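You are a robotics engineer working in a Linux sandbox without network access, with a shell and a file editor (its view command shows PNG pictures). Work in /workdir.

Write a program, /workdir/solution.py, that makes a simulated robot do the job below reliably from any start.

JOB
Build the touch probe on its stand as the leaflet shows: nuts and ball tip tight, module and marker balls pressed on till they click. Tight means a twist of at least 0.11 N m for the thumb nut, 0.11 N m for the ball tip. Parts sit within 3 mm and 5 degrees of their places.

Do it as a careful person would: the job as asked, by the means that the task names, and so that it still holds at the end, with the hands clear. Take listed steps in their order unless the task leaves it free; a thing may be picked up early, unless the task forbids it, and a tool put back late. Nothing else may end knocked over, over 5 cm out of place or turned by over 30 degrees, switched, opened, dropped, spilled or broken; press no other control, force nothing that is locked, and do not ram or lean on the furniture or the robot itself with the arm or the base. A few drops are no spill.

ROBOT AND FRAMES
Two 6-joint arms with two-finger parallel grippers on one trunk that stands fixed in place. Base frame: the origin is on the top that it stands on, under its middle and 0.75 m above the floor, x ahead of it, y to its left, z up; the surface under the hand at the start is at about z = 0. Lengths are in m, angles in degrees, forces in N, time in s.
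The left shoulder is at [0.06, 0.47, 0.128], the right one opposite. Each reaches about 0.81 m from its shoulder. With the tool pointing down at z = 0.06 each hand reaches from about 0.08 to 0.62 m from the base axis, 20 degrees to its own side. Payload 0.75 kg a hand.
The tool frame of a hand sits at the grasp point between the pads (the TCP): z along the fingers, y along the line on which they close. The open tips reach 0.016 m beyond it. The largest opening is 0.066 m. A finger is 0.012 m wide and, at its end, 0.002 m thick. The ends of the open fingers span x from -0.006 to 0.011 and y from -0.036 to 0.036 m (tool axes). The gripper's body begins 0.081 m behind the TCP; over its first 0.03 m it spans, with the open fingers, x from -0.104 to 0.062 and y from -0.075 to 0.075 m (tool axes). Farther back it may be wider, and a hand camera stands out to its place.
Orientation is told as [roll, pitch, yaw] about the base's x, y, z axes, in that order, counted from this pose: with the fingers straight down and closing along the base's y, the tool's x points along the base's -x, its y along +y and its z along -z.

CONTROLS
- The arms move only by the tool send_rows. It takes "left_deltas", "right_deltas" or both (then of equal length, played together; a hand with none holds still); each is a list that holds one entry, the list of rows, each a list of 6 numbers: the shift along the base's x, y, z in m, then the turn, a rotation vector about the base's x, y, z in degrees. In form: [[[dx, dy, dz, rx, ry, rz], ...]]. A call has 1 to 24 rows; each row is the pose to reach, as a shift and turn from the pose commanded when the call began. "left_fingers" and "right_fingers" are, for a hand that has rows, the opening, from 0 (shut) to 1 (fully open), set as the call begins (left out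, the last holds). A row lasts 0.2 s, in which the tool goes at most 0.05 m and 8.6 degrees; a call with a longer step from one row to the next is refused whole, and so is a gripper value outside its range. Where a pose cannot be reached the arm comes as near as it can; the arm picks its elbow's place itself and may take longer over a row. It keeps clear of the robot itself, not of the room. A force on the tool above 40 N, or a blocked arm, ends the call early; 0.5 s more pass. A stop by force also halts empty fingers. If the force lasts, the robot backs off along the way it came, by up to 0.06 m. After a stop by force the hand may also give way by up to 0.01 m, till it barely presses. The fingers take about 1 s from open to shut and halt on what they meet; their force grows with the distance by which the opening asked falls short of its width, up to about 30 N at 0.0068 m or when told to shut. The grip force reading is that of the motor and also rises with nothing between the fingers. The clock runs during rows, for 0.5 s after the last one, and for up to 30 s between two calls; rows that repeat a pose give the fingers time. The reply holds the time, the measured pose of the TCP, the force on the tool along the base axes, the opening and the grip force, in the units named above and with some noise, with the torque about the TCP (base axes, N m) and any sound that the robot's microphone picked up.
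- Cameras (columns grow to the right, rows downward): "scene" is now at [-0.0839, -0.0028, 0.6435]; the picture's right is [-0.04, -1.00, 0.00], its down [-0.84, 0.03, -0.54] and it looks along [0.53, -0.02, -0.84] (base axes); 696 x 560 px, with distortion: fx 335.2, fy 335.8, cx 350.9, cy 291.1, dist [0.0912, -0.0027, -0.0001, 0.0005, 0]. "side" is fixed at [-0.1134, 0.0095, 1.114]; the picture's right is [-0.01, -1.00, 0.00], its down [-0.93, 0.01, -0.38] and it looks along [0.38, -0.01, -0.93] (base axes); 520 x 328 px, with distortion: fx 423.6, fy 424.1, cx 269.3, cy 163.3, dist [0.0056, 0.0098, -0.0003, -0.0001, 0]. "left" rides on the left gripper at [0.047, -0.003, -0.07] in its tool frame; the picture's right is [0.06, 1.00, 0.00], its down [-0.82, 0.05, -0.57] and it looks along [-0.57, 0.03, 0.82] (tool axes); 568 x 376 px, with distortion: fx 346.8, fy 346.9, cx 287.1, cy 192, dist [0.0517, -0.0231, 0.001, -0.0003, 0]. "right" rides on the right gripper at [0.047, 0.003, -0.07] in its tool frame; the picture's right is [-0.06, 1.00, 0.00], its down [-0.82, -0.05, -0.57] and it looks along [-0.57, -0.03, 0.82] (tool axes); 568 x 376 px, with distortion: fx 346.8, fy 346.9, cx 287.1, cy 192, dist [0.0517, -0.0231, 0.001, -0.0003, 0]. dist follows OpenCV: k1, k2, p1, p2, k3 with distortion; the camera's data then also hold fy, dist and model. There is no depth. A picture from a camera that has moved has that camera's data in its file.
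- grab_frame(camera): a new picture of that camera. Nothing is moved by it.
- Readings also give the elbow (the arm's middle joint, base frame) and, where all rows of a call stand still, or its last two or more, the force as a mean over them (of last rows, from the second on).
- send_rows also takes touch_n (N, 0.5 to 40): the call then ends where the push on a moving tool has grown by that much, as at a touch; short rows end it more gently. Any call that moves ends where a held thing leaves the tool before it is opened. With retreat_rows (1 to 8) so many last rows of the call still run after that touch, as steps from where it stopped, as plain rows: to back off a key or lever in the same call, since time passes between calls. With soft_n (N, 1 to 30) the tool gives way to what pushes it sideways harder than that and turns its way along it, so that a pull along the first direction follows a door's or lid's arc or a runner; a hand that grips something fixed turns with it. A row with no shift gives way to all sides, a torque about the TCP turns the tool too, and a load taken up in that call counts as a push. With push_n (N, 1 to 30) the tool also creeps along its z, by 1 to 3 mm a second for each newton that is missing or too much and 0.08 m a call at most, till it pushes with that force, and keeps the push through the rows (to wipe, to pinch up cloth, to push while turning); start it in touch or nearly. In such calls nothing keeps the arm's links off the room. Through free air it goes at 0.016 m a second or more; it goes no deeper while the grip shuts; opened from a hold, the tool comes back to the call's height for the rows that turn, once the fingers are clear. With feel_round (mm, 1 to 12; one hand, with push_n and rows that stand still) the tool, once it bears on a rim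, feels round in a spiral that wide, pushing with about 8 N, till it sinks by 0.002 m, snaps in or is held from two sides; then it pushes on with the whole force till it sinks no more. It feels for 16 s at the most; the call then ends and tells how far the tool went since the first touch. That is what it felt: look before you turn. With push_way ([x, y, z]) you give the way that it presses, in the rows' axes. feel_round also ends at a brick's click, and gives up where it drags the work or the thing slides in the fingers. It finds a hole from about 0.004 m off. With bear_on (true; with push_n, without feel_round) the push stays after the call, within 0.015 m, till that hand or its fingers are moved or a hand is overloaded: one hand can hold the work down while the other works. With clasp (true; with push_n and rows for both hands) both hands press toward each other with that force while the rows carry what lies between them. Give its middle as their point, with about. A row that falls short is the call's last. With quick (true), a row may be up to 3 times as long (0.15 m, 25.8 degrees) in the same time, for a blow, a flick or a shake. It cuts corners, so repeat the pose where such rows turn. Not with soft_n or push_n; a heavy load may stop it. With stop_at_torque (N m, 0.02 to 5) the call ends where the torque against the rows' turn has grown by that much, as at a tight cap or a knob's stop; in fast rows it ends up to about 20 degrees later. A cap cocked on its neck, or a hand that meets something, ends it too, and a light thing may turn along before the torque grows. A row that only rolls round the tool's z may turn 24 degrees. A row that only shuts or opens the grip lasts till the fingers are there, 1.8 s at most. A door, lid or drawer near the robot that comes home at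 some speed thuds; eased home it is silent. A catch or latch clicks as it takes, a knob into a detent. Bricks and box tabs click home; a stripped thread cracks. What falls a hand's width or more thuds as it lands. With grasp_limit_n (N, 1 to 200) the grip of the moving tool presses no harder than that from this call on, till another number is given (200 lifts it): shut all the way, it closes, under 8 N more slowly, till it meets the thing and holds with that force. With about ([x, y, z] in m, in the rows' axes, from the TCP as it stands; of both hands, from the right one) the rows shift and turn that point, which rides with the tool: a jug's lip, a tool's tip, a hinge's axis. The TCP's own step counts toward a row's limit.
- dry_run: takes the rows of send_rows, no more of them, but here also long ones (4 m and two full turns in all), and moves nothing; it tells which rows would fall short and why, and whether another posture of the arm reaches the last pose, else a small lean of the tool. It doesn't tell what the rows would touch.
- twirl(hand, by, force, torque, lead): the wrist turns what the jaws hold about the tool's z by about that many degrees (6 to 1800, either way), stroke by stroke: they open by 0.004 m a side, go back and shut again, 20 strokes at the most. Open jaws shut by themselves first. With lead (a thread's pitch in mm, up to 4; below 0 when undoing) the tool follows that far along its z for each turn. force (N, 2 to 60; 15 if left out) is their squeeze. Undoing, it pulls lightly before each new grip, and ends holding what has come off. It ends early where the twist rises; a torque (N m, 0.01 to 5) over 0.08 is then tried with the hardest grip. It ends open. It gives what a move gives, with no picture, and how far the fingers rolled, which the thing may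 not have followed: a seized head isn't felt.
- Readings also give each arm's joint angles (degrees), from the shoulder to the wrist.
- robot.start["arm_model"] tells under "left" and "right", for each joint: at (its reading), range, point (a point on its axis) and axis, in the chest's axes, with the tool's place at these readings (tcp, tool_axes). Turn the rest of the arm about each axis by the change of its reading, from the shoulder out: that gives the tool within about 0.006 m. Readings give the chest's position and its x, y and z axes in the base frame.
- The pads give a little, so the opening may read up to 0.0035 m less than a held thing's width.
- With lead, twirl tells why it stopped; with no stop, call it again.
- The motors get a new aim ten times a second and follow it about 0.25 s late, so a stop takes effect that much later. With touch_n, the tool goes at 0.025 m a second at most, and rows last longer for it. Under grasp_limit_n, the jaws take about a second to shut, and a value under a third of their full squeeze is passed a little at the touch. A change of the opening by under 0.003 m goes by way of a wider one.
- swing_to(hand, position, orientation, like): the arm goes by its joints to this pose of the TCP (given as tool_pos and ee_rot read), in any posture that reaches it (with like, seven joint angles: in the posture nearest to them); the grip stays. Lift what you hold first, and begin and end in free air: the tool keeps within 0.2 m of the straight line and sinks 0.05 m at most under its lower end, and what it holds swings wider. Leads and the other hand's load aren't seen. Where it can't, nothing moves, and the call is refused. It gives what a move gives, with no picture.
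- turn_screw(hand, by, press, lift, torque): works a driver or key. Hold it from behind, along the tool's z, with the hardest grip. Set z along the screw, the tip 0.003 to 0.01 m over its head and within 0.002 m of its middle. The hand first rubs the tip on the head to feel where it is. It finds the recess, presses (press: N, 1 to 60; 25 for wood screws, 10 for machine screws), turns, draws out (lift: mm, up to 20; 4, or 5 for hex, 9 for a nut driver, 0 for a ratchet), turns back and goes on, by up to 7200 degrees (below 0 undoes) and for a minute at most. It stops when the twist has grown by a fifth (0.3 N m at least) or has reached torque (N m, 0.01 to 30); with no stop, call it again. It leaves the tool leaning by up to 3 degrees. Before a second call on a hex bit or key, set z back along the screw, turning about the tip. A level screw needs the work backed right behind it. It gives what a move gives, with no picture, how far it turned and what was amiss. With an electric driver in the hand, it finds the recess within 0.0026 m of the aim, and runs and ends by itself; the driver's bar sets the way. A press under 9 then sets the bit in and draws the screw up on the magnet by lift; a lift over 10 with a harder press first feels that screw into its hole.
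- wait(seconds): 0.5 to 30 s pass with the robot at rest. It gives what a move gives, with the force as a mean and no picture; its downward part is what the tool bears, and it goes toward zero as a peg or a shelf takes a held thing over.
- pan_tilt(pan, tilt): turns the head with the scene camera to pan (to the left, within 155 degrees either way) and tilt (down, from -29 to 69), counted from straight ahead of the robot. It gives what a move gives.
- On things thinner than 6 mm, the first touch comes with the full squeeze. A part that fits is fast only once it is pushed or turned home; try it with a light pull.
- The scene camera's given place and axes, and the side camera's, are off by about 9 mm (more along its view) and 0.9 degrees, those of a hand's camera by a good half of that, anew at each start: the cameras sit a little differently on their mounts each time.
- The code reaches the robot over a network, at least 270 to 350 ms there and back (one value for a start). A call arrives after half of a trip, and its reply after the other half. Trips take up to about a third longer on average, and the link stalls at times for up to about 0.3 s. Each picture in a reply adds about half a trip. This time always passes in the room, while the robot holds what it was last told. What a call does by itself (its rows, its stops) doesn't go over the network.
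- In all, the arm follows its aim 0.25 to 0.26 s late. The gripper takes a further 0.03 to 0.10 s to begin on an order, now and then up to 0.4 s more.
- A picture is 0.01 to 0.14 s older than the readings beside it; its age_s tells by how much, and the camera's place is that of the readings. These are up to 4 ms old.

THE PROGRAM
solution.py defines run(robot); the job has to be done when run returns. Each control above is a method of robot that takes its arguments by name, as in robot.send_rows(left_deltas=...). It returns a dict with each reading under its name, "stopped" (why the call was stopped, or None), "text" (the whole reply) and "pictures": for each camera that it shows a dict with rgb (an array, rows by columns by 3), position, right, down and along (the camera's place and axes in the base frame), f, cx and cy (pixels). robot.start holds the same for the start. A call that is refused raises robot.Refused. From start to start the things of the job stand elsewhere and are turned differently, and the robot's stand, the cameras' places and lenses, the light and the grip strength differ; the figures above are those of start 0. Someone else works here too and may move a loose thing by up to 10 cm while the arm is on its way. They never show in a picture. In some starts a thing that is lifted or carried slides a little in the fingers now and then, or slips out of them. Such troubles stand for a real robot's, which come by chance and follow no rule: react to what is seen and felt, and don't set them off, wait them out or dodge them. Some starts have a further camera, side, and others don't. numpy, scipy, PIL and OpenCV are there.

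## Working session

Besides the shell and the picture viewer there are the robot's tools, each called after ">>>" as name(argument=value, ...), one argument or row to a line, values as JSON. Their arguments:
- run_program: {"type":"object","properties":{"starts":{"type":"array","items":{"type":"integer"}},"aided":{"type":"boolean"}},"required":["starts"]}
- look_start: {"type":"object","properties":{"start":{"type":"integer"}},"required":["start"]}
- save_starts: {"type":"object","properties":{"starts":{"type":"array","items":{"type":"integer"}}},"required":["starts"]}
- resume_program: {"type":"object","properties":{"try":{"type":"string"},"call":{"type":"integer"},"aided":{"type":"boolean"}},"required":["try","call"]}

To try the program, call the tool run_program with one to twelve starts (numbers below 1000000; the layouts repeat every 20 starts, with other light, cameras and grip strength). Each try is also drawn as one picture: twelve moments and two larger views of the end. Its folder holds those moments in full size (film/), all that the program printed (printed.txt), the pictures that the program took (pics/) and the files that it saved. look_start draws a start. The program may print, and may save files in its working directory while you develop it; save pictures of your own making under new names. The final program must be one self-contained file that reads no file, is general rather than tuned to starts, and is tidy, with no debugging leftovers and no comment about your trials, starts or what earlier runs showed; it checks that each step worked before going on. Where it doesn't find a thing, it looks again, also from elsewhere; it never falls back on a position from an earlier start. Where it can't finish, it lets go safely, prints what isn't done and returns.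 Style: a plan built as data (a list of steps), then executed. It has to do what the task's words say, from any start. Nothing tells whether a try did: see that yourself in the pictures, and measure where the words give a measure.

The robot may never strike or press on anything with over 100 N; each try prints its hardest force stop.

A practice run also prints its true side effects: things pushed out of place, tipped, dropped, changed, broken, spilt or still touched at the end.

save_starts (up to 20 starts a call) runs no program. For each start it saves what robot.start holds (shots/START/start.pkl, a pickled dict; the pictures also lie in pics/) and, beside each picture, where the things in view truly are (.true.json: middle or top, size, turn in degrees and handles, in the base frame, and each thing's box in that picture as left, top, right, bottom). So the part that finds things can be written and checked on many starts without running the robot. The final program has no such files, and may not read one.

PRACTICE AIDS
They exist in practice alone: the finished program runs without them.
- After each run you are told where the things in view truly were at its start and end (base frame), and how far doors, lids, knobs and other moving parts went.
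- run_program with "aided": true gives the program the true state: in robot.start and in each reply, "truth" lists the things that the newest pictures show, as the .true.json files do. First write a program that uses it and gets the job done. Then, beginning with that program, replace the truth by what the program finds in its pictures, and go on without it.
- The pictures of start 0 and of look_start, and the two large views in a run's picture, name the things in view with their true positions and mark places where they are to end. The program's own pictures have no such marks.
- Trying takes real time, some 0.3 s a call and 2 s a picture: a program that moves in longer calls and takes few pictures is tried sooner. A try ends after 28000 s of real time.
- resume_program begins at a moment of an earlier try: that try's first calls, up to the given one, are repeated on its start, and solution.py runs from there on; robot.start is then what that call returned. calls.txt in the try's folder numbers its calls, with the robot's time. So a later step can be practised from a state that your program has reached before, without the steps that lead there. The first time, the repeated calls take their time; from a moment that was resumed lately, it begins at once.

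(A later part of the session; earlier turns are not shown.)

```bash
cd /workdir && wc -l src/*.py dev/*.py
```

```text
   119 src/a_geom.py
   170 src/b_solids.py
    88 src/c_parts.py
   203 src/d_vision.py
   208 src/e_arm.py
   115 src/f_world.py
   102 src/g_calibrate.py
   154 src/h_survey.py
    79 src/i_inspect.py
   103 src/j_grasp.py
   166 src/k_place.py
    53 src/l_screw.py
    89 src/m_plan.py
    92 dev/calib.py
    12 dev/calls.py
     8 dev/ed.py
    39 dev/explore2.py
    37 dev/explore_lib.py
    15 dev/fric.py
    10 dev/gap.py
    97 dev/hooks.py
    11 dev/joints.py
    30 dev/kin.py
    18 dev/lag.py
     5 dev/lands.py
    10 dev/m_ident.py
     1 dev/m_none.py
     8 dev/m_survey.py
    29 dev/m_x.py
    18 dev/resume.py
    37 dev/show.py
    15 dev/slips.py
    37 dev/sum.py
    25 dev/t_detect.py
    12 dev/twist.py
    23 dev/util.py
    14 dev/v_load.py
    11 dev/v_zoom.py
  2263 total
```

```bash
cd /workdir && cat src/a_geom.py src/b_solids.py src/c_parts.py
```

```text
"""Builds the touch probe on its stand, as the leaflet shows.

Lengths are in millimetres and angles in degrees; poses are 4 x 4 matrices.
"""
import itertools
from collections import namedtuple
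from copy import copy
from dataclasses import dataclass
from functools import cached_property, lru_cache
from operator import attrgetter

import cv2
import numpy as np
from scipy.optimize import least_squares
from scipy.spatial.transform import Rotation

# ---------------------------------------------------------------- poses

X, Y, Z = np.eye(3)
RAD = np.pi / 180


def unit(v):
    return v / np.maximum(np.linalg.norm(v, axis=-1, keepdims=True), 1e-12)


def norm(v):
    return np.linalg.norm(v, axis=-1)


def wrap(angle, period=360.0):
    return (angle + period / 2) % period - period / 2


def shift(x=0.0, y=0.0, z=0.0):
    pose = np.eye(4)
    pose[:3, 3] = x, y, z
    return pose


def turn(rotvec):
    pose = np.eye(4)
    pose[:3, :3] = cv2.Rodrigues(np.asarray(rotvec, float) * RAD)[0]
    return pose


def spun(axis, angle):
    """A turn about the x, y or z axis, given by its index."""
    pose, i, j = np.eye(4), (axis + 1) % 3, (axis + 2) % 3
    pose[i, i] = pose[j, j] = np.cos(angle * RAD)
    pose[j, i] = np.sin(angle * RAD)
    pose[i, j] = -pose[j, i]
    return pose


def nudge(step):
    """The pose of a shift followed by a rotation vector."""
    return shift(*step[:3]) @ turn(step[3:6])


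def inv(pose):
    back = np.eye(4)
    back[:3, :3] = pose[:3, :3].T
    back[:3, 3] = -pose[:3, 3] @ pose[:3, :3]
    return back


def moved(pose, points):
    return np.asarray(points, float) @ pose[:3, :3].T + pose[:3, 3]


def rotvec(pose):
    return Rotation.from_matrix(pose[:3, :3]).as_rotvec(degrees=True)


def step_between(start, end):
    """Shift and rotation vector, in base axes, that lead from one pose to another."""
    return np.r_[end[:3, 3] - start[:3, 3], rotvec(end @ inv(start))]


def stepped(start, step):
    end = turn(step[3:]) @ start
    end[:3, 3] = start[:3, 3] + step[:3]
    return end


def about(point, step):
    """The motion, in base axes, that turns about a point and shifts it."""
    return shift(*point) @ nudge(step) @ shift(*-point)


def frame(origin, z_axis, x_hint=X):
    """A pose with the given z axis, its x axis as near as can be to the hint."""
    z_axis = unit(np.asarray(z_axis, float))
    y_axis = np.cross(z_axis, x_hint)
    y_axis = unit(y_axis if np.linalg.norm(y_axis) > 1e-3 else np.cross(z_axis, np.roll(x_hint, 1)))
    pose = shift(*origin)
    pose[:3, :3] = np.c_[np.cross(y_axis, z_axis), y_axis, z_axis]
    return pose


def heading(angle):
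    angle = np.asarray(angle, float) * RAD
    return np.stack([np.cos(angle), np.sin(angle), 0 * angle], -1)


def bearing(v):
    return np.arctan2(v[1], v[0]) / RAD


def angle_between(a, b):
    return np.arccos(np.clip(unit(a) @ unit(b), -1, 1)) / RAD


def tilt(pose):
    return angle_between(pose[:3, 2], Z)


DOWN = turn(180 * Y)
from a_geom import *

# ---------------------------------------------------------------- solids
# A solid is convex and of one colour. It has bounding planes, patches (points on its surface, with
# normals as long as the area they stand for), and it gives points and tangents on its edges.


def samples(length):
    """How many points stand for an edge of this length."""
    return int(min(max(round(2.2 * length ** 0.75), 2), 110))


def line_points(start, end):
    count = samples(norm(end - start))
    share = (np.arange(count)[:, None] + 0.5) / count
    return np.hstack([start + share * (end - start), 0 * share + unit(end - start)])


def circle_points(centre, radius, axes=np.eye(3)):
    angles = np.linspace(0, 360, samples(6.3 * radius), endpoint=False)
    return np.hstack([centre + radius * heading(angles) @ axes.T, heading(angles + 90) @ axes.T])


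def outside(across, along):
    """The distance from a solid, given the distances from its side and from its nearer end."""
    return np.hypot(np.maximum(across, 0), np.maximum(along, 0)) + np.minimum(np.maximum(across, along), 0)


class Cone:
    """An upright cylinder or truncated cone."""

    def __init__(self, colour, radius, low, high, top_radius=None, at=(0, 0), rims=(0, 1), bevel=0.25):
        self.colour, self.radii = colour, (radius, top_radius or radius)
        self.ends = np.array([[at[0], at[1], low], [at[0], at[1], high]], float)
        self.slope = (self.radii[0] - self.radii[1]) / (high - low)
        self.rims = [circle_points(self.ends[i] + (1 - 2 * i) * bevel * Z, self.radii[i] - bevel) for i in rims]
        around = heading(np.arange(0, 360, 10 if radius > 20 else 20))
        self.corners = np.concatenate([end + r * around for end, r in zip(self.ends, self.radii)])
        normals = unit(around + self.slope * Z)
        offsets = -np.sum(normals * (self.ends[0] + np.cos(np.pi / len(around)) * radius * around), 1)
        self.planes = np.r_[np.c_[normals, offsets], [[0, 0, -1, low], [0, 0, 1, -high]]]
        share = np.pi / len(around)
        self.patches = np.concatenate(
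            [np.c_[self.ends.mean(0) + np.mean(self.radii) * around, normals * 2 * share * radius * (high - low)]]
            + [np.c_[end + 0.75 * r * around, 0 * around + way * share * r * r]
               for end, r, way in zip(self.ends, self.radii, (-Z, Z))])

    def edges(self, eye):
        sight = eye - self.ends[0]
        graze = (self.radii[0] - self.slope * sight[2]) / max(np.hypot(*sight[:2]), 1e-6)
        if abs(graze) >= 1:
            return self.rims
        sides = heading(bearing(sight) + np.array([-1, 1]) * np.arccos(graze) / RAD)
        return self.rims + [line_points(*(self.ends + np.outer(self.radii, side))) for side in sides]

    def distance(self, points):
        low, high = self.ends[:, 2]
        radius = self.radii[0] - self.slope * (np.clip(points[..., 2], low, high) - low)
        return outside(norm(points[..., :2] - self.ends[0, :2]) - radius,
                       np.maximum(low - points[..., 2], points[..., 2] - high))


class Ball:
    def __init__(self, colour, radius, height):
        self.colour, self.radius, self.centre = colour, radius, height * Z
        level = np.linspace(-1, 1, 90)[:, None]
        normals = heading(137.5 * np.arange(90)) * np.sqrt(1 - level ** 2) + level * Z
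        self.corners = self.centre + radius * normals
        self.planes = np.c_[normals, -normals @ self.centre - 0.96 * radius]
        self.patches = np.c_[self.corners, normals * 4 * np.pi * radius ** 2 / 45][::2]

    def edges(self, eye):
        sight = eye - self.centre
        share = min(self.radius ** 2 / (sight @ sight), 0.9)
        return [circle_points(self.centre + share * sight, self.radius * np.sqrt(1 - share),
                              frame((0, 0, 0), sight)[:3, :3])]

    def distance(self, points):
        return norm(points - self.centre) - self.radius


class Prism:
    """An upright prism on a convex outline that runs anticlockwise."""

    def __init__(self, colour, outline, low, high, sides=None):
        self.colour, self.low, self.high = colour, low, high
        foot, top = outline + low * Z, outline + high * Z
        self.corners = np.r_[foot, top]
        runs = np.roll(outline, -1, 0) - outline
        normals = unit(np.cross(runs, Z))
        self.planes = np.r_[np.c_[normals, -np.sum(normals * foot, 1)], [[0, 0, -1, low], [0, 0, 1, -high]]]
        lines = [(ring[i], ring[i] + runs[i]) for ring in (foot, top) for i in sides or range(len(ring))]
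        self.lines = [np.concatenate([line_points(*ends) for ends in lines + ([] if sides else [*zip(foot, top)])])]
        middle = outline.mean(0)
        wedges = np.cross(outline - middle, runs) / 6
        self.patches = np.concatenate([
            np.r_[np.c_[spots + (low + high) / 2 * Z, np.cross(runs, Z) * (high - low) / 3],
                  np.c_[0.7 * spots + 0.3 * middle + high * Z, wedges],
                  np.c_[0.7 * spots + 0.3 * middle + low * Z, -wedges]]
            for spots in (outline + share * runs for share in (0.2, 0.5, 0.8))])

    def edges(self, eye):
        return self.lines

    def distance(self, points):
        return outside((points @ self.planes[:-2, :3].T + self.planes[:-2, 3]).max(-1),
                       np.maximum(self.low - points[..., 2], points[..., 2] - self.high))


def oblong(length, width, at=(0, 0), angle=0):
    corners = np.array([[-1, -1, 0], [1, -1, 0], [1, 1, 0], [-1, 1, 0]]) * [length / 2, width / 2, 0]
    return moved(spun(2, angle), corners + [at[0], at[1], 0])


def hexagon(flats):
    return heading(np.arange(6) * 60) * flats / 3 ** 0.5


def rim(radius, height, at=(0, 0)):
    return circle_points(np.array([at[0], at[1], height], float), radius)


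def border(outline, height):
    return np.concatenate([line_points(a + height * Z, b + height * Z)
                           for a, b in zip(outline, np.roll(outline, -1, 0))])


class Shape:
    """A rigid thing: solids, and marks on them such as the rims of holes."""

    def __init__(self, solids, marks=(), creases=0.35, faint=()):
        self.creases = creases  # the weight of an edge that isn't on its solid's outline
        self.faint = faint  # the indices of the solids that mirror their surroundings and hardly show
        self.solids, self.marks = list(solids), np.concatenate([np.zeros((0, 6)), *marks])
        self.corners = np.concatenate([solid.corners for solid in self.solids])
        self.patches = np.concatenate([solid.patches for solid in self.solids])
        self.colours = np.concatenate([[solid.colour] * len(solid.patches) for solid in self.solids])
        self.height = self.corners[:, 2].max()
        self.radius = norm(self.corners[:, :2]).max()
        self.middle = Z * (self.height + self.corners[:, 2].min()) / 2
        self.size = norm(self.corners - self.middle).max()

    def entered(self, eye, points, margin=-0.35):
        """Where the rays from the eye through the points enter each solid, grown by the margin: 1 is at the point."""
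        found = []
        for solid in self.solids:
            rate = solid.planes[:, :3] @ (points - eye).T + 1e-9
            cross = (margin - solid.planes[:, :3] @ eye - solid.planes[:, 3])[:, None] / rate
            enter = np.maximum(np.where(rate < 0, cross, 0).max(0), 0)
            found.append(np.where(enter < np.where(rate > 0, cross, np.inf).min(0), enter, np.inf))
        return np.array(found)

    def aspect(self, eye):
        """What an eye sees: edges with their weights, and patches with their areas and colours."""
        groups = [np.concatenate([np.zeros((0, 6)), *solid.edges(eye)]) for solid in self.solids]
        owners = np.repeat(np.arange(len(groups)), [len(group) for group in groups])
        edges = np.concatenate(groups + [self.marks])
        facing = np.sum(unit(eye - self.patches[:, :3]) * self.patches[:, 3:], 1)
        front = np.flatnonzero(facing > 0.25 * norm(self.patches[:, 3:]))
        entered = self.entered(eye, np.r_[edges, self.patches[front]][:, :3])
        on_outline = np.isinf(entered[owners, np.arange(len(owners))])
        weights = np.where(on_outline, 1, self.creases) * np.where(np.isin(owners, self.faint), 0.3, 1)
        weights = np.r_[weights, np.ones(len(self.marks))]
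        edge_seen, patch_seen = np.split(entered.min(0) > 1, [len(edges)])
        edge_seen, front = edge_seen & (weights > 0), front[patch_seen]
        return edges[edge_seen], weights[edge_seen], self.patches[front, :3], facing[front], self.colours[front]

    def distance(self, points):
        """Each point's distance from the shape; below zero inside it."""
        return np.min([solid.distance(points) for solid in self.solids], 0)
from b_solids import *

# ---------------------------------------------------------------- the parts of the probe
# Each part's frame lies at its foot, with z along its axis as it is built in.

DARK, METAL, WHITE, TEAL, GREEN, RED, BRASS, BLUE, WOOD = range(9)
THIRDS = (0, 120, 240)
STUDS = [36 * heading(angle) for angle in THIRDS]
POCKETS = [34 * heading(angle + 60) for angle in THIRDS]
PINS = [50 * heading(angle) for angle in THIRDS]
Hold = namedtuple("Hold", "width spot direction", defaults=[0])  # direction: that of the fingers' closing line


@dataclass(eq=False)
class Kind:
    name: str
    shape: Shape
    period: int = 0  # the turn about its axis after which it looks the same; 0 if it is round
    holds: tuple = ()
    rests: tuple = (0,)  # the tilts at which it can rest on a table
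    reversible: bool = False


STAND = Kind("stand", Shape(
    [Prism(DARK, oblong(129.4, 129.4), 2.4, 13.4), Cone(METAL, 48.1, 25.8, 36.1)]
    + [Cone(METAL, 2.85, 36, 83, at=stud, rims=()) for stud in STUDS]
    + [Cone(METAL, 2.85, 83, 84.2, 1.9, at=stud, rims=(1,), bevel=0) for stud in STUDS],
    [border(oblong(9.2, 19.1), 36)], creases=0), 360)
MODULE = Kind("amplifier module", Shape(
    [Prism(GREEN, oblong(19.7, 25.7), 6.1, 22.9), Prism(DARK, oblong(7.8, 18), 0, 6.1)],
    [border(oblong(9.2, 9.8), 23)]), 180, (Hold(20, 18 * Z), Hold(26, 18 * Z, 90)), (0, 90, 180, 45))
RING = Kind("sensor ring", Shape(
    [Cone(DARK, 48, 0, 12)],
    [rim(20, 12)] + [rim(3.45, 12, stud) for stud in STUDS] + [rim(10.45, 12, pocket) for pocket in POCKETS]),
    120, (Hold(28, 7 * Z - 34 * X),))
CELL = Kind("load cell", Shape(
    [Cone(METAL, 10, 0, 6, rims=(0,)), Cone(BLUE, 10, 6, 10.3, rims=(0,), bevel=0),
     Cone(METAL, 10, 10.3, 11.7, rims=(1,)), Cone(METAL, 3.4, 11.7, 14, rims=(1,))], creases=1, faint=(0, 3)),
    0, (Hold(20, 9.6 * Z),), (0, 90, 180))
PLATE = Kind("tool plate", Shape(
    [Cone(METAL, 48, 0, 7), Cone(METAL, 13, 7, 18), Prism(METAL, hexagon(10), 18, 81),
     Cone(METAL, 3, 81, 93, rims=(1,))],
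    [rim(3.5, 7, stud) for stud in STUDS]), 120, (Hold(10, 62 * Z, 90),), (0, 117))
BUSH = Kind("spring bush", Shape([Cone(TEAL, 8, 0, 10)], [rim(3.4, 0), rim(3.4, 10)]),
            0, (Hold(16, 7 * Z),), (0, 90), reversible=True)
NUT = Kind("thumb nut", Shape([Cone(BRASS, 6.8, 0, 4, rims=(0,)), Cone(BRASS, 10, 4, 15)], [rim(3.5, 0), rim(3.5, 15)]),
           0, (Hold(20, 10 * Z),), (0, 90, 180))
STEM = Kind("probe stem", Shape([Cone(RED, 10, 0, 55)], [rim(6, 0), rim(6, 55)]),
            0, (Hold(20, 36 * Z),), (0, 90), reversible=True)
STAR = Kind("marker star", Shape(
    [Cone(METAL, 13.4, 0, 8, bevel=0)]
    + [Prism(METAL, oblong(47, 12, (35.5, 0), angle), 0, 8, sides=(0, 1, 2)) for angle in THIRDS]
    + [Cone(METAL, 2, 8, 14, at=pin, rims=(1,)) for pin in PINS],
    [border(hexagon(10.7), 8)]), 120, (Hold(12, 5.5 * Z + 21 * X, 90),))
TIP = Kind("ball tip", Shape(
    [Cone(METAL, 11, 0, 14), Cone(METAL, 10, 14, 18.7, 3.85, rims=()), Cone(METAL, 3.85, 18.7, 33, rims=()),
     Ball(METAL, 8, 39.2)], [rim(3.5, 0)], creases=0.8, faint=(2,)), 0, (Hold(22, 8.5 * Z),), (0, 95))
MARKER = Kind("marker ball", Shape([Cone(DARK, 6.1, 0, 9.5, rims=(0,)), Ball(WHITE, 8, 14.8)]),
              0, (Hold(16, 12 * Z),), (0, 83))
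BOARD = Kind("board", Shape([Prism(WOOD, oblong(269.4, 269.4), 0, 8)], creases=0), 90)
PEGS = (Kind("pegs of kit A", Shape([Prism(DARK, oblong(25, 38, (-60, 70)), 8, 15),
                                     Cone(METAL, 4.5, 8, 18, at=(-60, -55))]), 360),
        Kind("pegs of kit B", Shape([Cone(METAL, 2.4, 8, 14, at=(x, y)) for x in (20, -35) for y in (100, 52.5, 5)]
                                    + [Cone(METAL, 5, 8, 20, at=(20, -85))]), 360))
KIT = {RING: 1, PLATE: 1, STAR: 1, MODULE: 1, STEM: 1, BUSH: 3, NUT: 3, TIP: 1, CELL: 3, MARKER: 3}


@dataclass(eq=False)
class Thing:
    kind: Kind
    pose: np.ndarray
    score: float = 1.0
    seat: object = None  # where on the stand it is built in

    @property
    def middle(self):
        return moved(self.pose, self.kind.shape.middle)

    @property
    def bottom(self):
        return moved(self.pose, self.kind.shape.corners)[:, 2].min()

    @property
    def top(self):
        return moved(self.pose, self.kind.shape.corners)[:, 2].max()

    def distance(self, points):
        return self.kind.shape.distance(moved(inv(self.pose), points))
```

```bash
cd /workdir && cat src/d_vision.py src/e_arm.py
```

```text
from c_parts import *

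# ---------------------------------------------------------------- pictures

FINGER_COVER = np.array([[8.1, 0, 16.3], [8.3, 1.7, 14.3], [17.6, 22.5, -32], [23.3, 20, -43.7],
                         [23.3, 60, -43.7], [-25, 90, -46], [-24, 6, -46], [-1.7, -0.2, 14.6]])
Trace = namedtuple("Trace", "points pixels normals weights patches areas colours")


def doubts(place, lean, spin=None):
    """The covariance of a pose in base axes, from its likely errors of place, lean and spin."""
    return np.diag(np.r_[np.ones(3) * place, lean, lean, lean if spin is None else spin] ** 2)


class Picture:
    """A camera's picture, with the means to match shapes against it."""

    def __init__(self, shot, pose=None):
        self.rgb = np.asarray(shot["rgb"], np.uint8)
        self.focal = np.array([shot["f"], shot.get("fy", shot["f"])])
        self.centre = np.array([shot["cx"], shot["cy"]])
        self.lens = np.array(shot.get("dist", np.zeros(5)), float)
        self.pose = frame(1000 * np.array(shot["position"]), shot["along"], shot["right"]) if pose is None else pose
        self.clear = np.ones(self.rgb.shape[:2], np.uint8)

    @property
    def eye(self):
        return self.pose[:3, 3]

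    def cover_fingers(self, tool, opening):
        for side in (-1, 1):
            outline = self.pixels(moved(tool, (FINGER_COVER + opening / 2 * Y) * [1, side, 1]))
            cv2.fillPoly(self.clear, [np.round(outline).astype(np.int32)], 0)
        self.clear = cv2.erode(self.clear, np.ones((5, 5), np.uint8))

    def pixels(self, points):
        local = (points - self.eye) @ self.pose[:3, :3]
        flat = local[..., :2] / np.maximum(local[..., 2:], 1)
        square = np.minimum(np.sum(flat ** 2, -1, keepdims=True), 2.5)
        return flat * (1 + square * (self.lens[0] + square * self.lens[1])) * self.focal + self.centre

    def ground(self, pixels, height):
        """Where the rays through the pixels reach a height."""
        matrix = np.array([[self.focal[0], 0, self.centre[0]], [0, self.focal[1], self.centre[1]], [0, 0, 1]])
        flat = cv2.undistortPoints(np.asarray(pixels, float).reshape(-1, 1, 2), matrix, self.lens)[:, 0]
        rays = np.c_[flat, np.ones(len(flat))] @ self.pose[:3, :3].T
        return self.eye + rays * (height - self.eye[2]) / np.minimum(rays[:, 2:], -0.01)

    def scale(self, point):
        """Pixels to the millimetre at a point."""
        return self.focal[0] / max((point - self.eye) @ self.pose[:3, 2], 1)

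    def shows(self, points, others=()):
        """Which of the points lie in the picture, hidden neither by the fingers nor by other things."""
        column, row = np.round(self.pixels(points)).astype(int).T
        shown = (column > 2) & (column < self.clear.shape[1] - 3) & (row > 2) & (row < self.clear.shape[0] - 3)
        shown[shown] = self.clear[row[shown], column[shown]] > 0
        for other in others:
            near = shown & (norm(np.cross(unit(points - self.eye), other.middle - self.eye)) < other.kind.shape.size)
            if near.any():
                back = inv(other.pose)
                entered = other.kind.shape.entered(moved(back, self.eye), moved(back, points[near]), 0.3)
                shown[near] = entered.min(0) > 0.99
        return shown

    @cached_property
    def cast(self):
        """The camera's colour cast, taken from the white table cloth."""
        colours = self.rgb[self.clear > 0][::7] + 1.0
        low, high = np.percentile(colours[:, 2], [75, 93])
        cloth = np.median(colours[(colours[:, 2] >= low) & (colours[:, 2] <= high)], 0)
        return cloth / cloth.mean()

    @cached_property
    def smooth(self):
        """The picture, rid of some noise and scaled so that the table cloth is grey and about 200 bright."""
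        image = cv2.GaussianBlur((self.rgb / self.cast).astype(np.float32), (0, 0), 0.6)
        return image * np.float32(200 / (np.percentile(image[self.clear > 0][::7].max(1), 85) + 1))

    def grain(self, blur):
        """The direction of the edges, as cosine and sine of twice its angle; zero where there are none."""
        blurred = cv2.GaussianBlur(self.smooth, (0, 0), blur)
        across, down = cv2.Sobel(blurred, -1, 1, 0) / 8, cv2.Sobel(blurred, -1, 0, 1) / 8
        a, b, c = (across ** 2).mean(2), (down ** 2).mean(2), (across * down).mean(2)
        return np.array([a - b, 2 * c]) / (a + b + (blurred.mean(2) + 30) / np.float32(18 * blur))

    @cached_property
    def layers(self):
        """The coarse grain, followed by how much each pixel looks like each colour."""
        layers = np.concatenate([self.grain(1.3), colour_layers(self.smooth / 200)])
        return (100 * layers * self.clear).astype(np.int8)

    def trace(self, thing, others=()):
        """The edges of a thing that should show (points, pixels, normals, weights), and its patches."""
        edges, weights, patches, areas, colours = thing.kind.shape.aspect(moved(inv(thing.pose), self.eye))
        points, patches = moved(thing.pose, edges[:, :3]), moved(thing.pose, patches)
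        edge_shown, patch_shown = np.split(
            self.shows(np.r_[points, patches], [other for other in others if other is not thing]), [len(points)])
        points, ahead = points[edge_shown], 0.1 * edges[edge_shown, 3:] @ thing.pose[:3, :3].T
        pixels = self.pixels(points)
        runs = self.pixels(points + ahead) - pixels
        foreshortened = np.minimum(norm(runs) / (0.08 * self.scale(thing.middle)), 1)
        return Trace(points, pixels, unit(runs)[:, ::-1] * [-1, 1], weights[edge_shown] * foreshortened,
                     self.pixels(patches[patch_shown]), areas[patch_shown], colours[patch_shown])

    def tally(self, layers, pixels, weights, reach):
        """The weighted sum of the layers' values at the pixels, for every shift within reach."""
        spots = np.round(pixels[:, ::-1]).astype(int)
        low, high, shape = spots.min(0) - reach, spots.max(0) + reach + 1, np.array(self.clear.shape)
        inside = tuple(slice(a, b) for a, b in zip(np.maximum(low, 0), high))
        padding = np.maximum([-low, high - shape], 0).T.ravel()
        total = 0
        for layer in set(layers):
            kernel = np.zeros(high - low - 2 * reach, np.float32)
            np.add.at(kernel, tuple((spots[layers == layer] - low - reach).T), weights[layers == layer])
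            window = cv2.copyMakeBorder(self.layers[layer][inside].astype(np.float32), *padding, cv2.BORDER_CONSTANT)
            total = total + cv2.matchTemplate(window, kernel, cv2.TM_CCORR) / 100
        return total

    def scores(self, thing, offsets, others=(), play=0.0):
        """How well a thing's edges and colours match at each of some offsets, give or take the play."""
        trace = self.trace(thing, others)
        if len(trace.pixels) < 12 or not len(trace.patches):
            return np.zeros(len(offsets))
        a, b = trace.normals.T
        share = trace.weights / (trace.weights.sum() + 6)
        totals = np.sqrt(np.bincount(trace.colours, trace.areas))
        shifts = np.round(self.pixels(thing.middle + offsets) - self.pixels(thing.middle)).astype(int).clip(-700, 700)
        reach = np.abs(shifts).max() + 2
        edges = self.tally(np.repeat([0, 1], len(share)), np.r_[trace.pixels, trace.pixels],
                           np.r_[share * (a * a - b * b), share * 2 * a * b], reach)
        tint = self.tally(trace.colours + 2, trace.patches, trace.areas / totals[trace.colours] / totals.sum(), reach)
        scores = (0.1 + 0.9 * edges) * (0.6 + 0.4 * tint)
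        scores = cv2.dilate(scores, np.ones((1 + 2 * round(play * self.scale(thing.middle)),) * 2, np.uint8))
        return scores[shifts[:, 1] + reach, shifts[:, 0] + reach]

    def edge_offsets(self, pixels, normals, reach):
        """How far along each normal the likeliest edge lies, and how clear it is."""
        steps = np.arange(-int(2 * reach) - 2, int(2 * reach) + 3) / 2
        profile = 0
        for aside in (-1.2, 0, 1.2):
            spots = (pixels + aside * normals[:, ::-1] * [-1, 1])[:, None] + normals[:, None] * steps[:, None]
            profile = profile + cv2.remap(self.smooth, spots.astype(np.float32), None, cv2.INTER_CUBIC,
                                          borderMode=cv2.BORDER_REPLICATE) / 3
        slope = norm(profile[:, 2:] - profile[:, :-2]) / np.sqrt((profile.mean((1, 2))[:, None] + 30) / 55)
        before, here, after, steps = slope[:, :-2], slope[:, 1:-1], slope[:, 2:], steps[2:-2]
        merit = ((here >= before) & (here > after) & (here > 2)) * np.sqrt(here) * np.exp(-(steps / reach) ** 2)
        best = np.arange(len(pixels)), merit.argmax(1)
        between = (before - after)[best] / np.minimum((before - 2 * here + after)[best], -1e-6) / 4
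        return steps[best[1]] + np.clip(between, -1, 1), (merit[best] > 0) * here[best] ** 2 / (here[best] ** 2 + 16)

    def fit(self, things, doubt, others=(), reach=4.0, pivot=None):
        """The motion that lays the things' edges on those of the picture, the doubt left, and the share that fits."""
        pivot = things[0].middle if pivot is None else pivot
        others = [other for other in others if other not in things]
        step, prior = np.zeros(6), np.linalg.inv(doubt)
        for span in np.geomspace(reach, 1.5, 7):
            shifted = [Thing(thing.kind, about(pivot, step) @ thing.pose) for thing in things]
            traces = [self.trace(thing, shifted + others) for thing in shifted]
            points, pixels, normals, weights = (np.concatenate([trace[i] for trace in traces]) for i in range(4))
            if len(points) < 12:
                return np.eye(4), doubt, 0.0
            offsets, clarity = self.edge_offsets(pixels, normals, span)
            trust = weights * clarity / (1 + (3 * offsets / span) ** 2) ** 2 / (0.5 * span) ** 2
            rates = np.array([np.sum((self.pixels(moved(about(pivot + step[:3], way), points)) - pixels) * normals, 1)
                              for way in 0.01 * np.eye(6)]) / 0.01
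            known = prior + (rates * trust) @ rates.T
            step = step + np.linalg.solve(known, rates @ (trust * offsets) - prior @ step)
        fitting = weights * np.sqrt(clarity) * np.exp(-(offsets / 1.1) ** 2)
        return about(pivot, step), np.linalg.inv(known), fitting.sum() / (weights.sum() + 3)


def colour_layers(image):
    """How much each pixel looks like each colour, from -1 to 1."""
    def rising(value, low, high):
        return np.clip(2 * (value - low) / (high - low) - 1, -1, 1)

    logs, bright = np.log(image + 0.08), image.max(2)
    red, blue = logs[..., 0] - logs[..., 1], logs[..., 2] - logs[..., 1]
    grey = rising(np.hypot(red, blue), 0.3, 0.12)
    tests = {DARK: [rising(bright, 0.65, 0.35), grey],
             METAL: [0.75 + 0.25 * rising(bright, 1.0, 0.65), rising(bright, 0.08, 0.25), np.maximum(grey, -0.5)],
             WHITE: [rising(bright, 0.4, 0.7), grey],
             TEAL: [rising(red, -0.05, -0.3), rising(blue, -0.25, -0.1), rising(blue, 0.3, 0.15)],
             GREEN: [rising(red, -0.05, -0.25), rising(blue, -0.08, -0.25)],
             RED: [rising(red, 0.35, 0.65), rising(red + blue, 0.1, 0.4)],
             BRASS: [rising(blue, -0.35, -0.6), rising(red, -0.1, 0.05)],
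             BLUE: [rising(blue, -0.05, 0.2), rising(blue + red, -0.25, -0.05)],
             WOOD: [rising(red - blue, 0.12, 0.3), rising(bright, 0.2, 0.5)]}
    return np.array([np.min(tests[colour], 0) for colour in sorted(tests)])


def matches(kind, poses, pictures, reach, heights=(0,), others=(), play=0.0):
    """Shifts a kind of thing from each pose to where the pictures match it best; the best comes first."""
    scale = max(picture.scale(poses[0][:3, 3]) for picture in pictures)
    across = np.linspace(-reach, reach, 2 * min(int(reach * scale) + 1, 70) + 1)
    offsets = np.stack(np.meshgrid(across, across, heights), -1).reshape(-1, 3)
    straying = 0.01 * (norm(offsets) / (reach + 1)) ** 2
    found = []
    for pose in poses:
        scores = np.mean([picture.scores(Thing(kind, pose), offsets, others, play) for picture in pictures], 0)
        found.append(Thing(kind, shift(*offsets[np.argmax(scores - straying)]) @ pose, scores.max()))
    return sorted(found, key=lambda thing: -thing.score)
from d_vision import *

# ---------------------------------------------------------------- arms
# Joint angles are counted from the arm stretched level along the base's x axis: waist, shoulder,
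# elbow, forearm roll, wrist pitch and wrist roll.

JOINT_LOW = np.array([-165, -175, 21, -165, 14, -165])
JOINT_HIGH = np.array([165, -12, 158, 165, 121, 165])
STICTION = np.array([0.09, 0.75, 0.2, 0.12, 0.1, 0.1])  # how far a moving joint trails its command
STIFFNESS = np.array([43, 265, 227, 78, 37, 10.4])  # newton metres to the radian
LIFTING, SWING = np.array([0, -2, 0, 0, 0, 0]), np.array([0.5, 0, -0.6, 0.6, 0.9, 0.6])
LANDING_LAG = -np.sign(LIFTING + SWING) * STICTION
ROLL = np.eye(6)[5]
WIDEST = 66.0
FINGER_TIP = 15.5
TOUCH = 5.5  # the upward force, in newtons, that is more than the joints' friction
ROW_UNITS = np.array([0.001, 0.001, 0.001, 1, 1, 1])


class Linkage:
    """The kinematics of one arm."""

    def __init__(self, start, side):
        model = start["arm_model"][side]
        points = 1000 * (np.array(model["point"] + [model["tcp"]]) + start["chest position"])[[1, 3, 5, 7]]
        self.shoulder = points[0]
        self.upper, self.fore, self.hand = np.linalg.norm(np.diff(points, axis=0), axis=1)

    def frames(self, q):
        elbow = shift(*self.shoulder) @ spun(2, q[0]) @ spun(1, q[1]) @ shift(self.upper)
        wrist = elbow @ spun(1, q[2]) @ shift(self.fore)
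        tool = wrist @ spun(0, q[3]) @ spun(1, q[4]) @ spun(0, q[5]) @ shift(self.hand) @ spun(1, 90)
        return elbow, wrist, tool

    def tool(self, q):
        return self.frames(q)[2]

    def solve(self, pose):
        """The joint angles for a tool pose, with the elbow up; they may lie outside the joints' range."""
        reach = pose[:3, 3] - self.hand * pose[:3, 2] - self.shoulder
        bend = np.arccos(np.clip((reach @ reach - self.upper ** 2 - self.fore ** 2)
                                 / (2 * self.upper * self.fore), -1, 1))
        rise = (np.arctan2(reach[2], np.hypot(*reach[:2]))
                + np.arctan2(self.fore * np.sin(bend), self.upper + self.fore * np.cos(bend)))
        rest = spun(1, (rise - bend) / RAD) @ spun(2, -bearing(reach)) @ pose @ spun(1, -90)
        return np.array([bearing(reach) * RAD, -rise, bend, np.arctan2(rest[1, 0], -rest[2, 0]),
                         np.arccos(np.clip(rest[0, 0], -1, 1)), np.arctan2(rest[0, 1], rest[0, 2])]) / RAD


def spare_range(q):
    """How far the joint nearest to the end of its range is from it."""
    return np.minimum(q - JOINT_LOW, JOINT_HIGH - q).min()


@lru_cache(maxsize=None)
def hand_balls(opening):
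    """Balls (centre and radius, in the tool's frame) that fill the hand."""
    finger = []
    for depth, count in ((1.2, 4), (4, 4), (8, 4), (13, 4), (19, 3), (27, 3), (37, 3), (50, 3), (68, 2)):
        radius = 0.9 + 0.175 * min(depth, 58)
        for x in np.linspace(-1.5 - 0.365 * min(depth, 58) + radius, 8.4 + 0.22 * min(depth, 58) - radius, count):
            finger.append([x, opening / 2 + 0.1 * min(depth, 50) + radius, FINGER_TIP - depth, radius])
    rail = [[x, y, -97, 16] for x in (-7, 7) for y in range(-60, 61, 20)]
    cameras = [[49, 0, -74, 19], [35, 0, -92, 10], [-50, 0, -120, 20], [-84, -9, -114, 22], [-84, 9, -114, 22]]
    wrist = [[0, 0, z, 34] for z in (-130, -165, -200)]
    return np.r_[finger, np.array(finger) * [1, -1, 1, 1], rail, cameras, wrist]


class Arm:
    """One arm with its hand camera. Poses are true ones: the readings as corrected by calibration."""

    def __init__(self, robot, side):
        self.robot, self.side = robot, side
        self.linkage = Linkage(robot.start, side)
        self.read(robot.start)
        tool = self.linkage.tool(self.q)
        self.aim = self.linkage.solve(frame(tool[:3, 3] + 2 * Z, -Z, tool[:3, 0]))  # the commanded joint angles
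        self.sag, self.landings = self.aim - self.q, 0
        self.given_mount = inv(tool) @ Picture(robot.start["pictures"][side]).pose
        self.set_errors(np.zeros(18))
        self.load, self.grip = None, None
        self.casts = []

    def set_errors(self, errors):
        """Takes the errors of the joints' zeros, of the camera's mount and of the shoulder's place."""
        self.offsets = errors[:6]
        self.mount = self.given_mount @ nudge(errors[6:12])
        self.footing = about(self.linkage.shoulder, errors[12:])

    def tool(self, q):
        return self.footing @ self.linkage.tool(q + self.offsets)

    def solve(self, pose):
        return self.linkage.solve(inv(self.footing) @ pose) - self.offsets

    def nearest(self, pose):
        """Joint angles within their range that come near to a pose."""
        q = self.solve(pose)
        return np.clip(q + max(JOINT_LOW[2] - q[2], 0) * np.array([0, -0.5, 1, 0, -0.5, 0]), JOINT_LOW, JOINT_HIGH)

    @property
    def pose(self):
        return self.tool(self.q)

    def balls(self, q, opening):
        """Balls that fill the hand and the forearm at these joint angles."""
        elbow, wrist, tool = (self.footing @ link for link in self.linkage.frames(q + self.offsets))
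        hand = hand_balls(round(opening))
        forearm = np.c_[np.linspace(elbow[:3, 3], wrist[:3, 3], 6)[2:-1], np.full(3, 38)]
        return np.r_[np.c_[moved(tool, hand[:, :3]), hand[:, 3]], forearm]

    def read(self, reply):
        pose = shift(*(1000 * np.array(reply[self.side + "_tool_pos"])))
        pose[:3, :3] = Rotation.from_euler("xyz", reply[self.side + "_ee_rot"], degrees=True).as_matrix()
        self.q = self.linkage.solve(pose @ DOWN)
        self.opening = 1000 * reply[self.side + "_opening"]
        self.push = reply[self.side + "_ft_force"][2]
        self.twist = pose[:3, 2] @ reply[self.side + "_moment"]
        self.reply = reply

    def send(self, aims, opening=None, **options):
        """Plays a list of commanded joint angles as rows; tells whether they all ran."""
        if opening is not None:
            options[self.side + "_fingers"] = float(np.clip(opening / WIDEST, 0, 1))
        aims = [aim for a, b in zip([self.aim, *aims], aims) for aim in np.linspace(a, b, 1 + self.row_count(a, b))[1:]]
        for first in range(0, len(aims), 24):
            start, batch = self.linkage.tool(self.aim), aims[first:first + 24]
            rows = [(step_between(start, self.linkage.tool(aim)) * ROW_UNITS).tolist() for aim in batch]
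            self.read(self.robot.send_rows(**{self.side + "_deltas": [rows]}, **options))
            self.aim = self.q + self.sag if self.reply["stopped"] else batch[-1]
            if self.reply["stopped"]:
                return False
        return True

    def row_count(self, start, end):
        step = step_between(self.linkage.tool(start), self.linkage.tool(end))
        return 1 + int(max(norm(step[:3]) / 47, norm(step[3:]) / (22 if np.allclose(start[:5], end[:5]) else 8.2)))

    def paced(self, way, pace):
        """Rows along a way through joint angles, with a gentle start and end."""
        fine = np.concatenate([np.linspace(a, b, 12) for a, b in zip(way, way[1:])])
        poses = [self.linkage.tool(q) for q in fine]
        steps = np.array([step_between(a, b) for a, b in zip(poses, poses[1:])])
        length = np.r_[0, np.cumsum(np.maximum(norm(steps[:, :3]) / pace, norm(steps[:, 3:]) / 8) + 1e-9)]
        speeds = np.full(1, 0.25)
        while speeds.sum() < length[-1]:
            count = np.arange(len(speeds) + 1)
            speeds = np.minimum(np.minimum(0.4 * (count + 1), 0.3 * (count[::-1] + 0.7)), 1)
        marks = np.cumsum(speeds) * length[-1] / speeds.sum()
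        return list(np.array([np.interp(marks, length, joint) for joint in fine.T]).T)

    def move(self, way, opening=None, pace=45.0):
        """Goes by way of the given joint angles, with commands that allow for the joints' friction."""
        change = way[-1] - (self.q if len(way) == 1 else way[-2])
        lead = self.sag + np.where(np.abs(change) > 0.03, np.sign(change) * STICTION, 0)
        self.landings = 0
        return self.send(self.paced([self.aim] + [q + lead for q in way], pace), opening)

    def back_off(self, offset, opening=None):
        """Goes a short way in a straight line."""
        shares = np.linspace(0, 1, 2 + int(norm(offset) / 14))
        return self.move([self.nearest(shift(*(share * offset)) @ self.pose) for share in shares], opening, 12)

    def land(self, pose, opening=None, free=True):
        """Swings up and comes straight down to a pose; returns by how much the fingertips miss it.

        The joints then always arrive from the same side, so they lag much as they did the last time.
        Where the way may not be free, only the miss to the side tells of that lag.
        """
        rows = [self.nearest(shift(z=16 * share) @ pose) + share * LIFTING + self.sag + LANDING_LAG
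                for share in (1, 0.7, 0.45, 0.27, 0.14, 0.06, 0)]
        self.send([rows[0], rows[0] + SWING, rows[0] + SWING] + rows, opening)
        miss = moved(self.pose, FINGER_TIP * Z) - moved(pose, FINGER_TIP * Z)
        self.landings += 1
        if free:
            self.sag = self.sag + max(self.landings ** -0.7, 0.4) * (self.nearest(pose) - self.q)
        else:
            self.sag = self.sag + 0.35 * (self.solve(shift(*-miss[:2].clip(-2, 2)) @ self.pose) - self.q)
        self.sag = self.sag.clip(-2.5, 2.5)
        return miss

    def lower(self, depth):
        """Goes on straight down."""
        way = [self.aim + self.solve(shift(z=-down) @ self.pose) - self.q for down in np.linspace(0, depth, 4)]
        self.send(self.paced(way, 5))

    def press(self, spot, force):
        """Presses down by so many newtons more with a spot of the tool."""
        heights = np.array([moved(self.tool(self.q + joint), spot)[2] for joint in 0.01 * np.eye(6)])
        levers = (heights - moved(self.pose, spot)[2]) / (0.01 * RAD) / 1000
        self.send(np.linspace(self.aim, self.aim - force * levers / STIFFNESS / RAD, 4)[1:])

    def relax(self):
        """Takes the strain out of the arm."""
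        self.send(np.linspace(self.aim, self.q + self.sag, 4)[1:])

    def set_fingers(self, opening, **options):
        self.send([self.aim] * 2, opening, **options)

    def look(self):
        picture = Picture(self.robot.grab_frame(camera=self.side)["pictures"][self.side])
        picture.arm, picture.q = self, self.linkage.solve(picture.pose @ inv(self.given_mount))
        self.q = picture.q
        picture.pose = self.pose @ self.mount
        picture.cover_fingers(self.pose, self.opening)
        self.casts = (self.casts + [picture.cast])[:15]
        picture.cast = np.median(self.casts, 0)
        return picture
```

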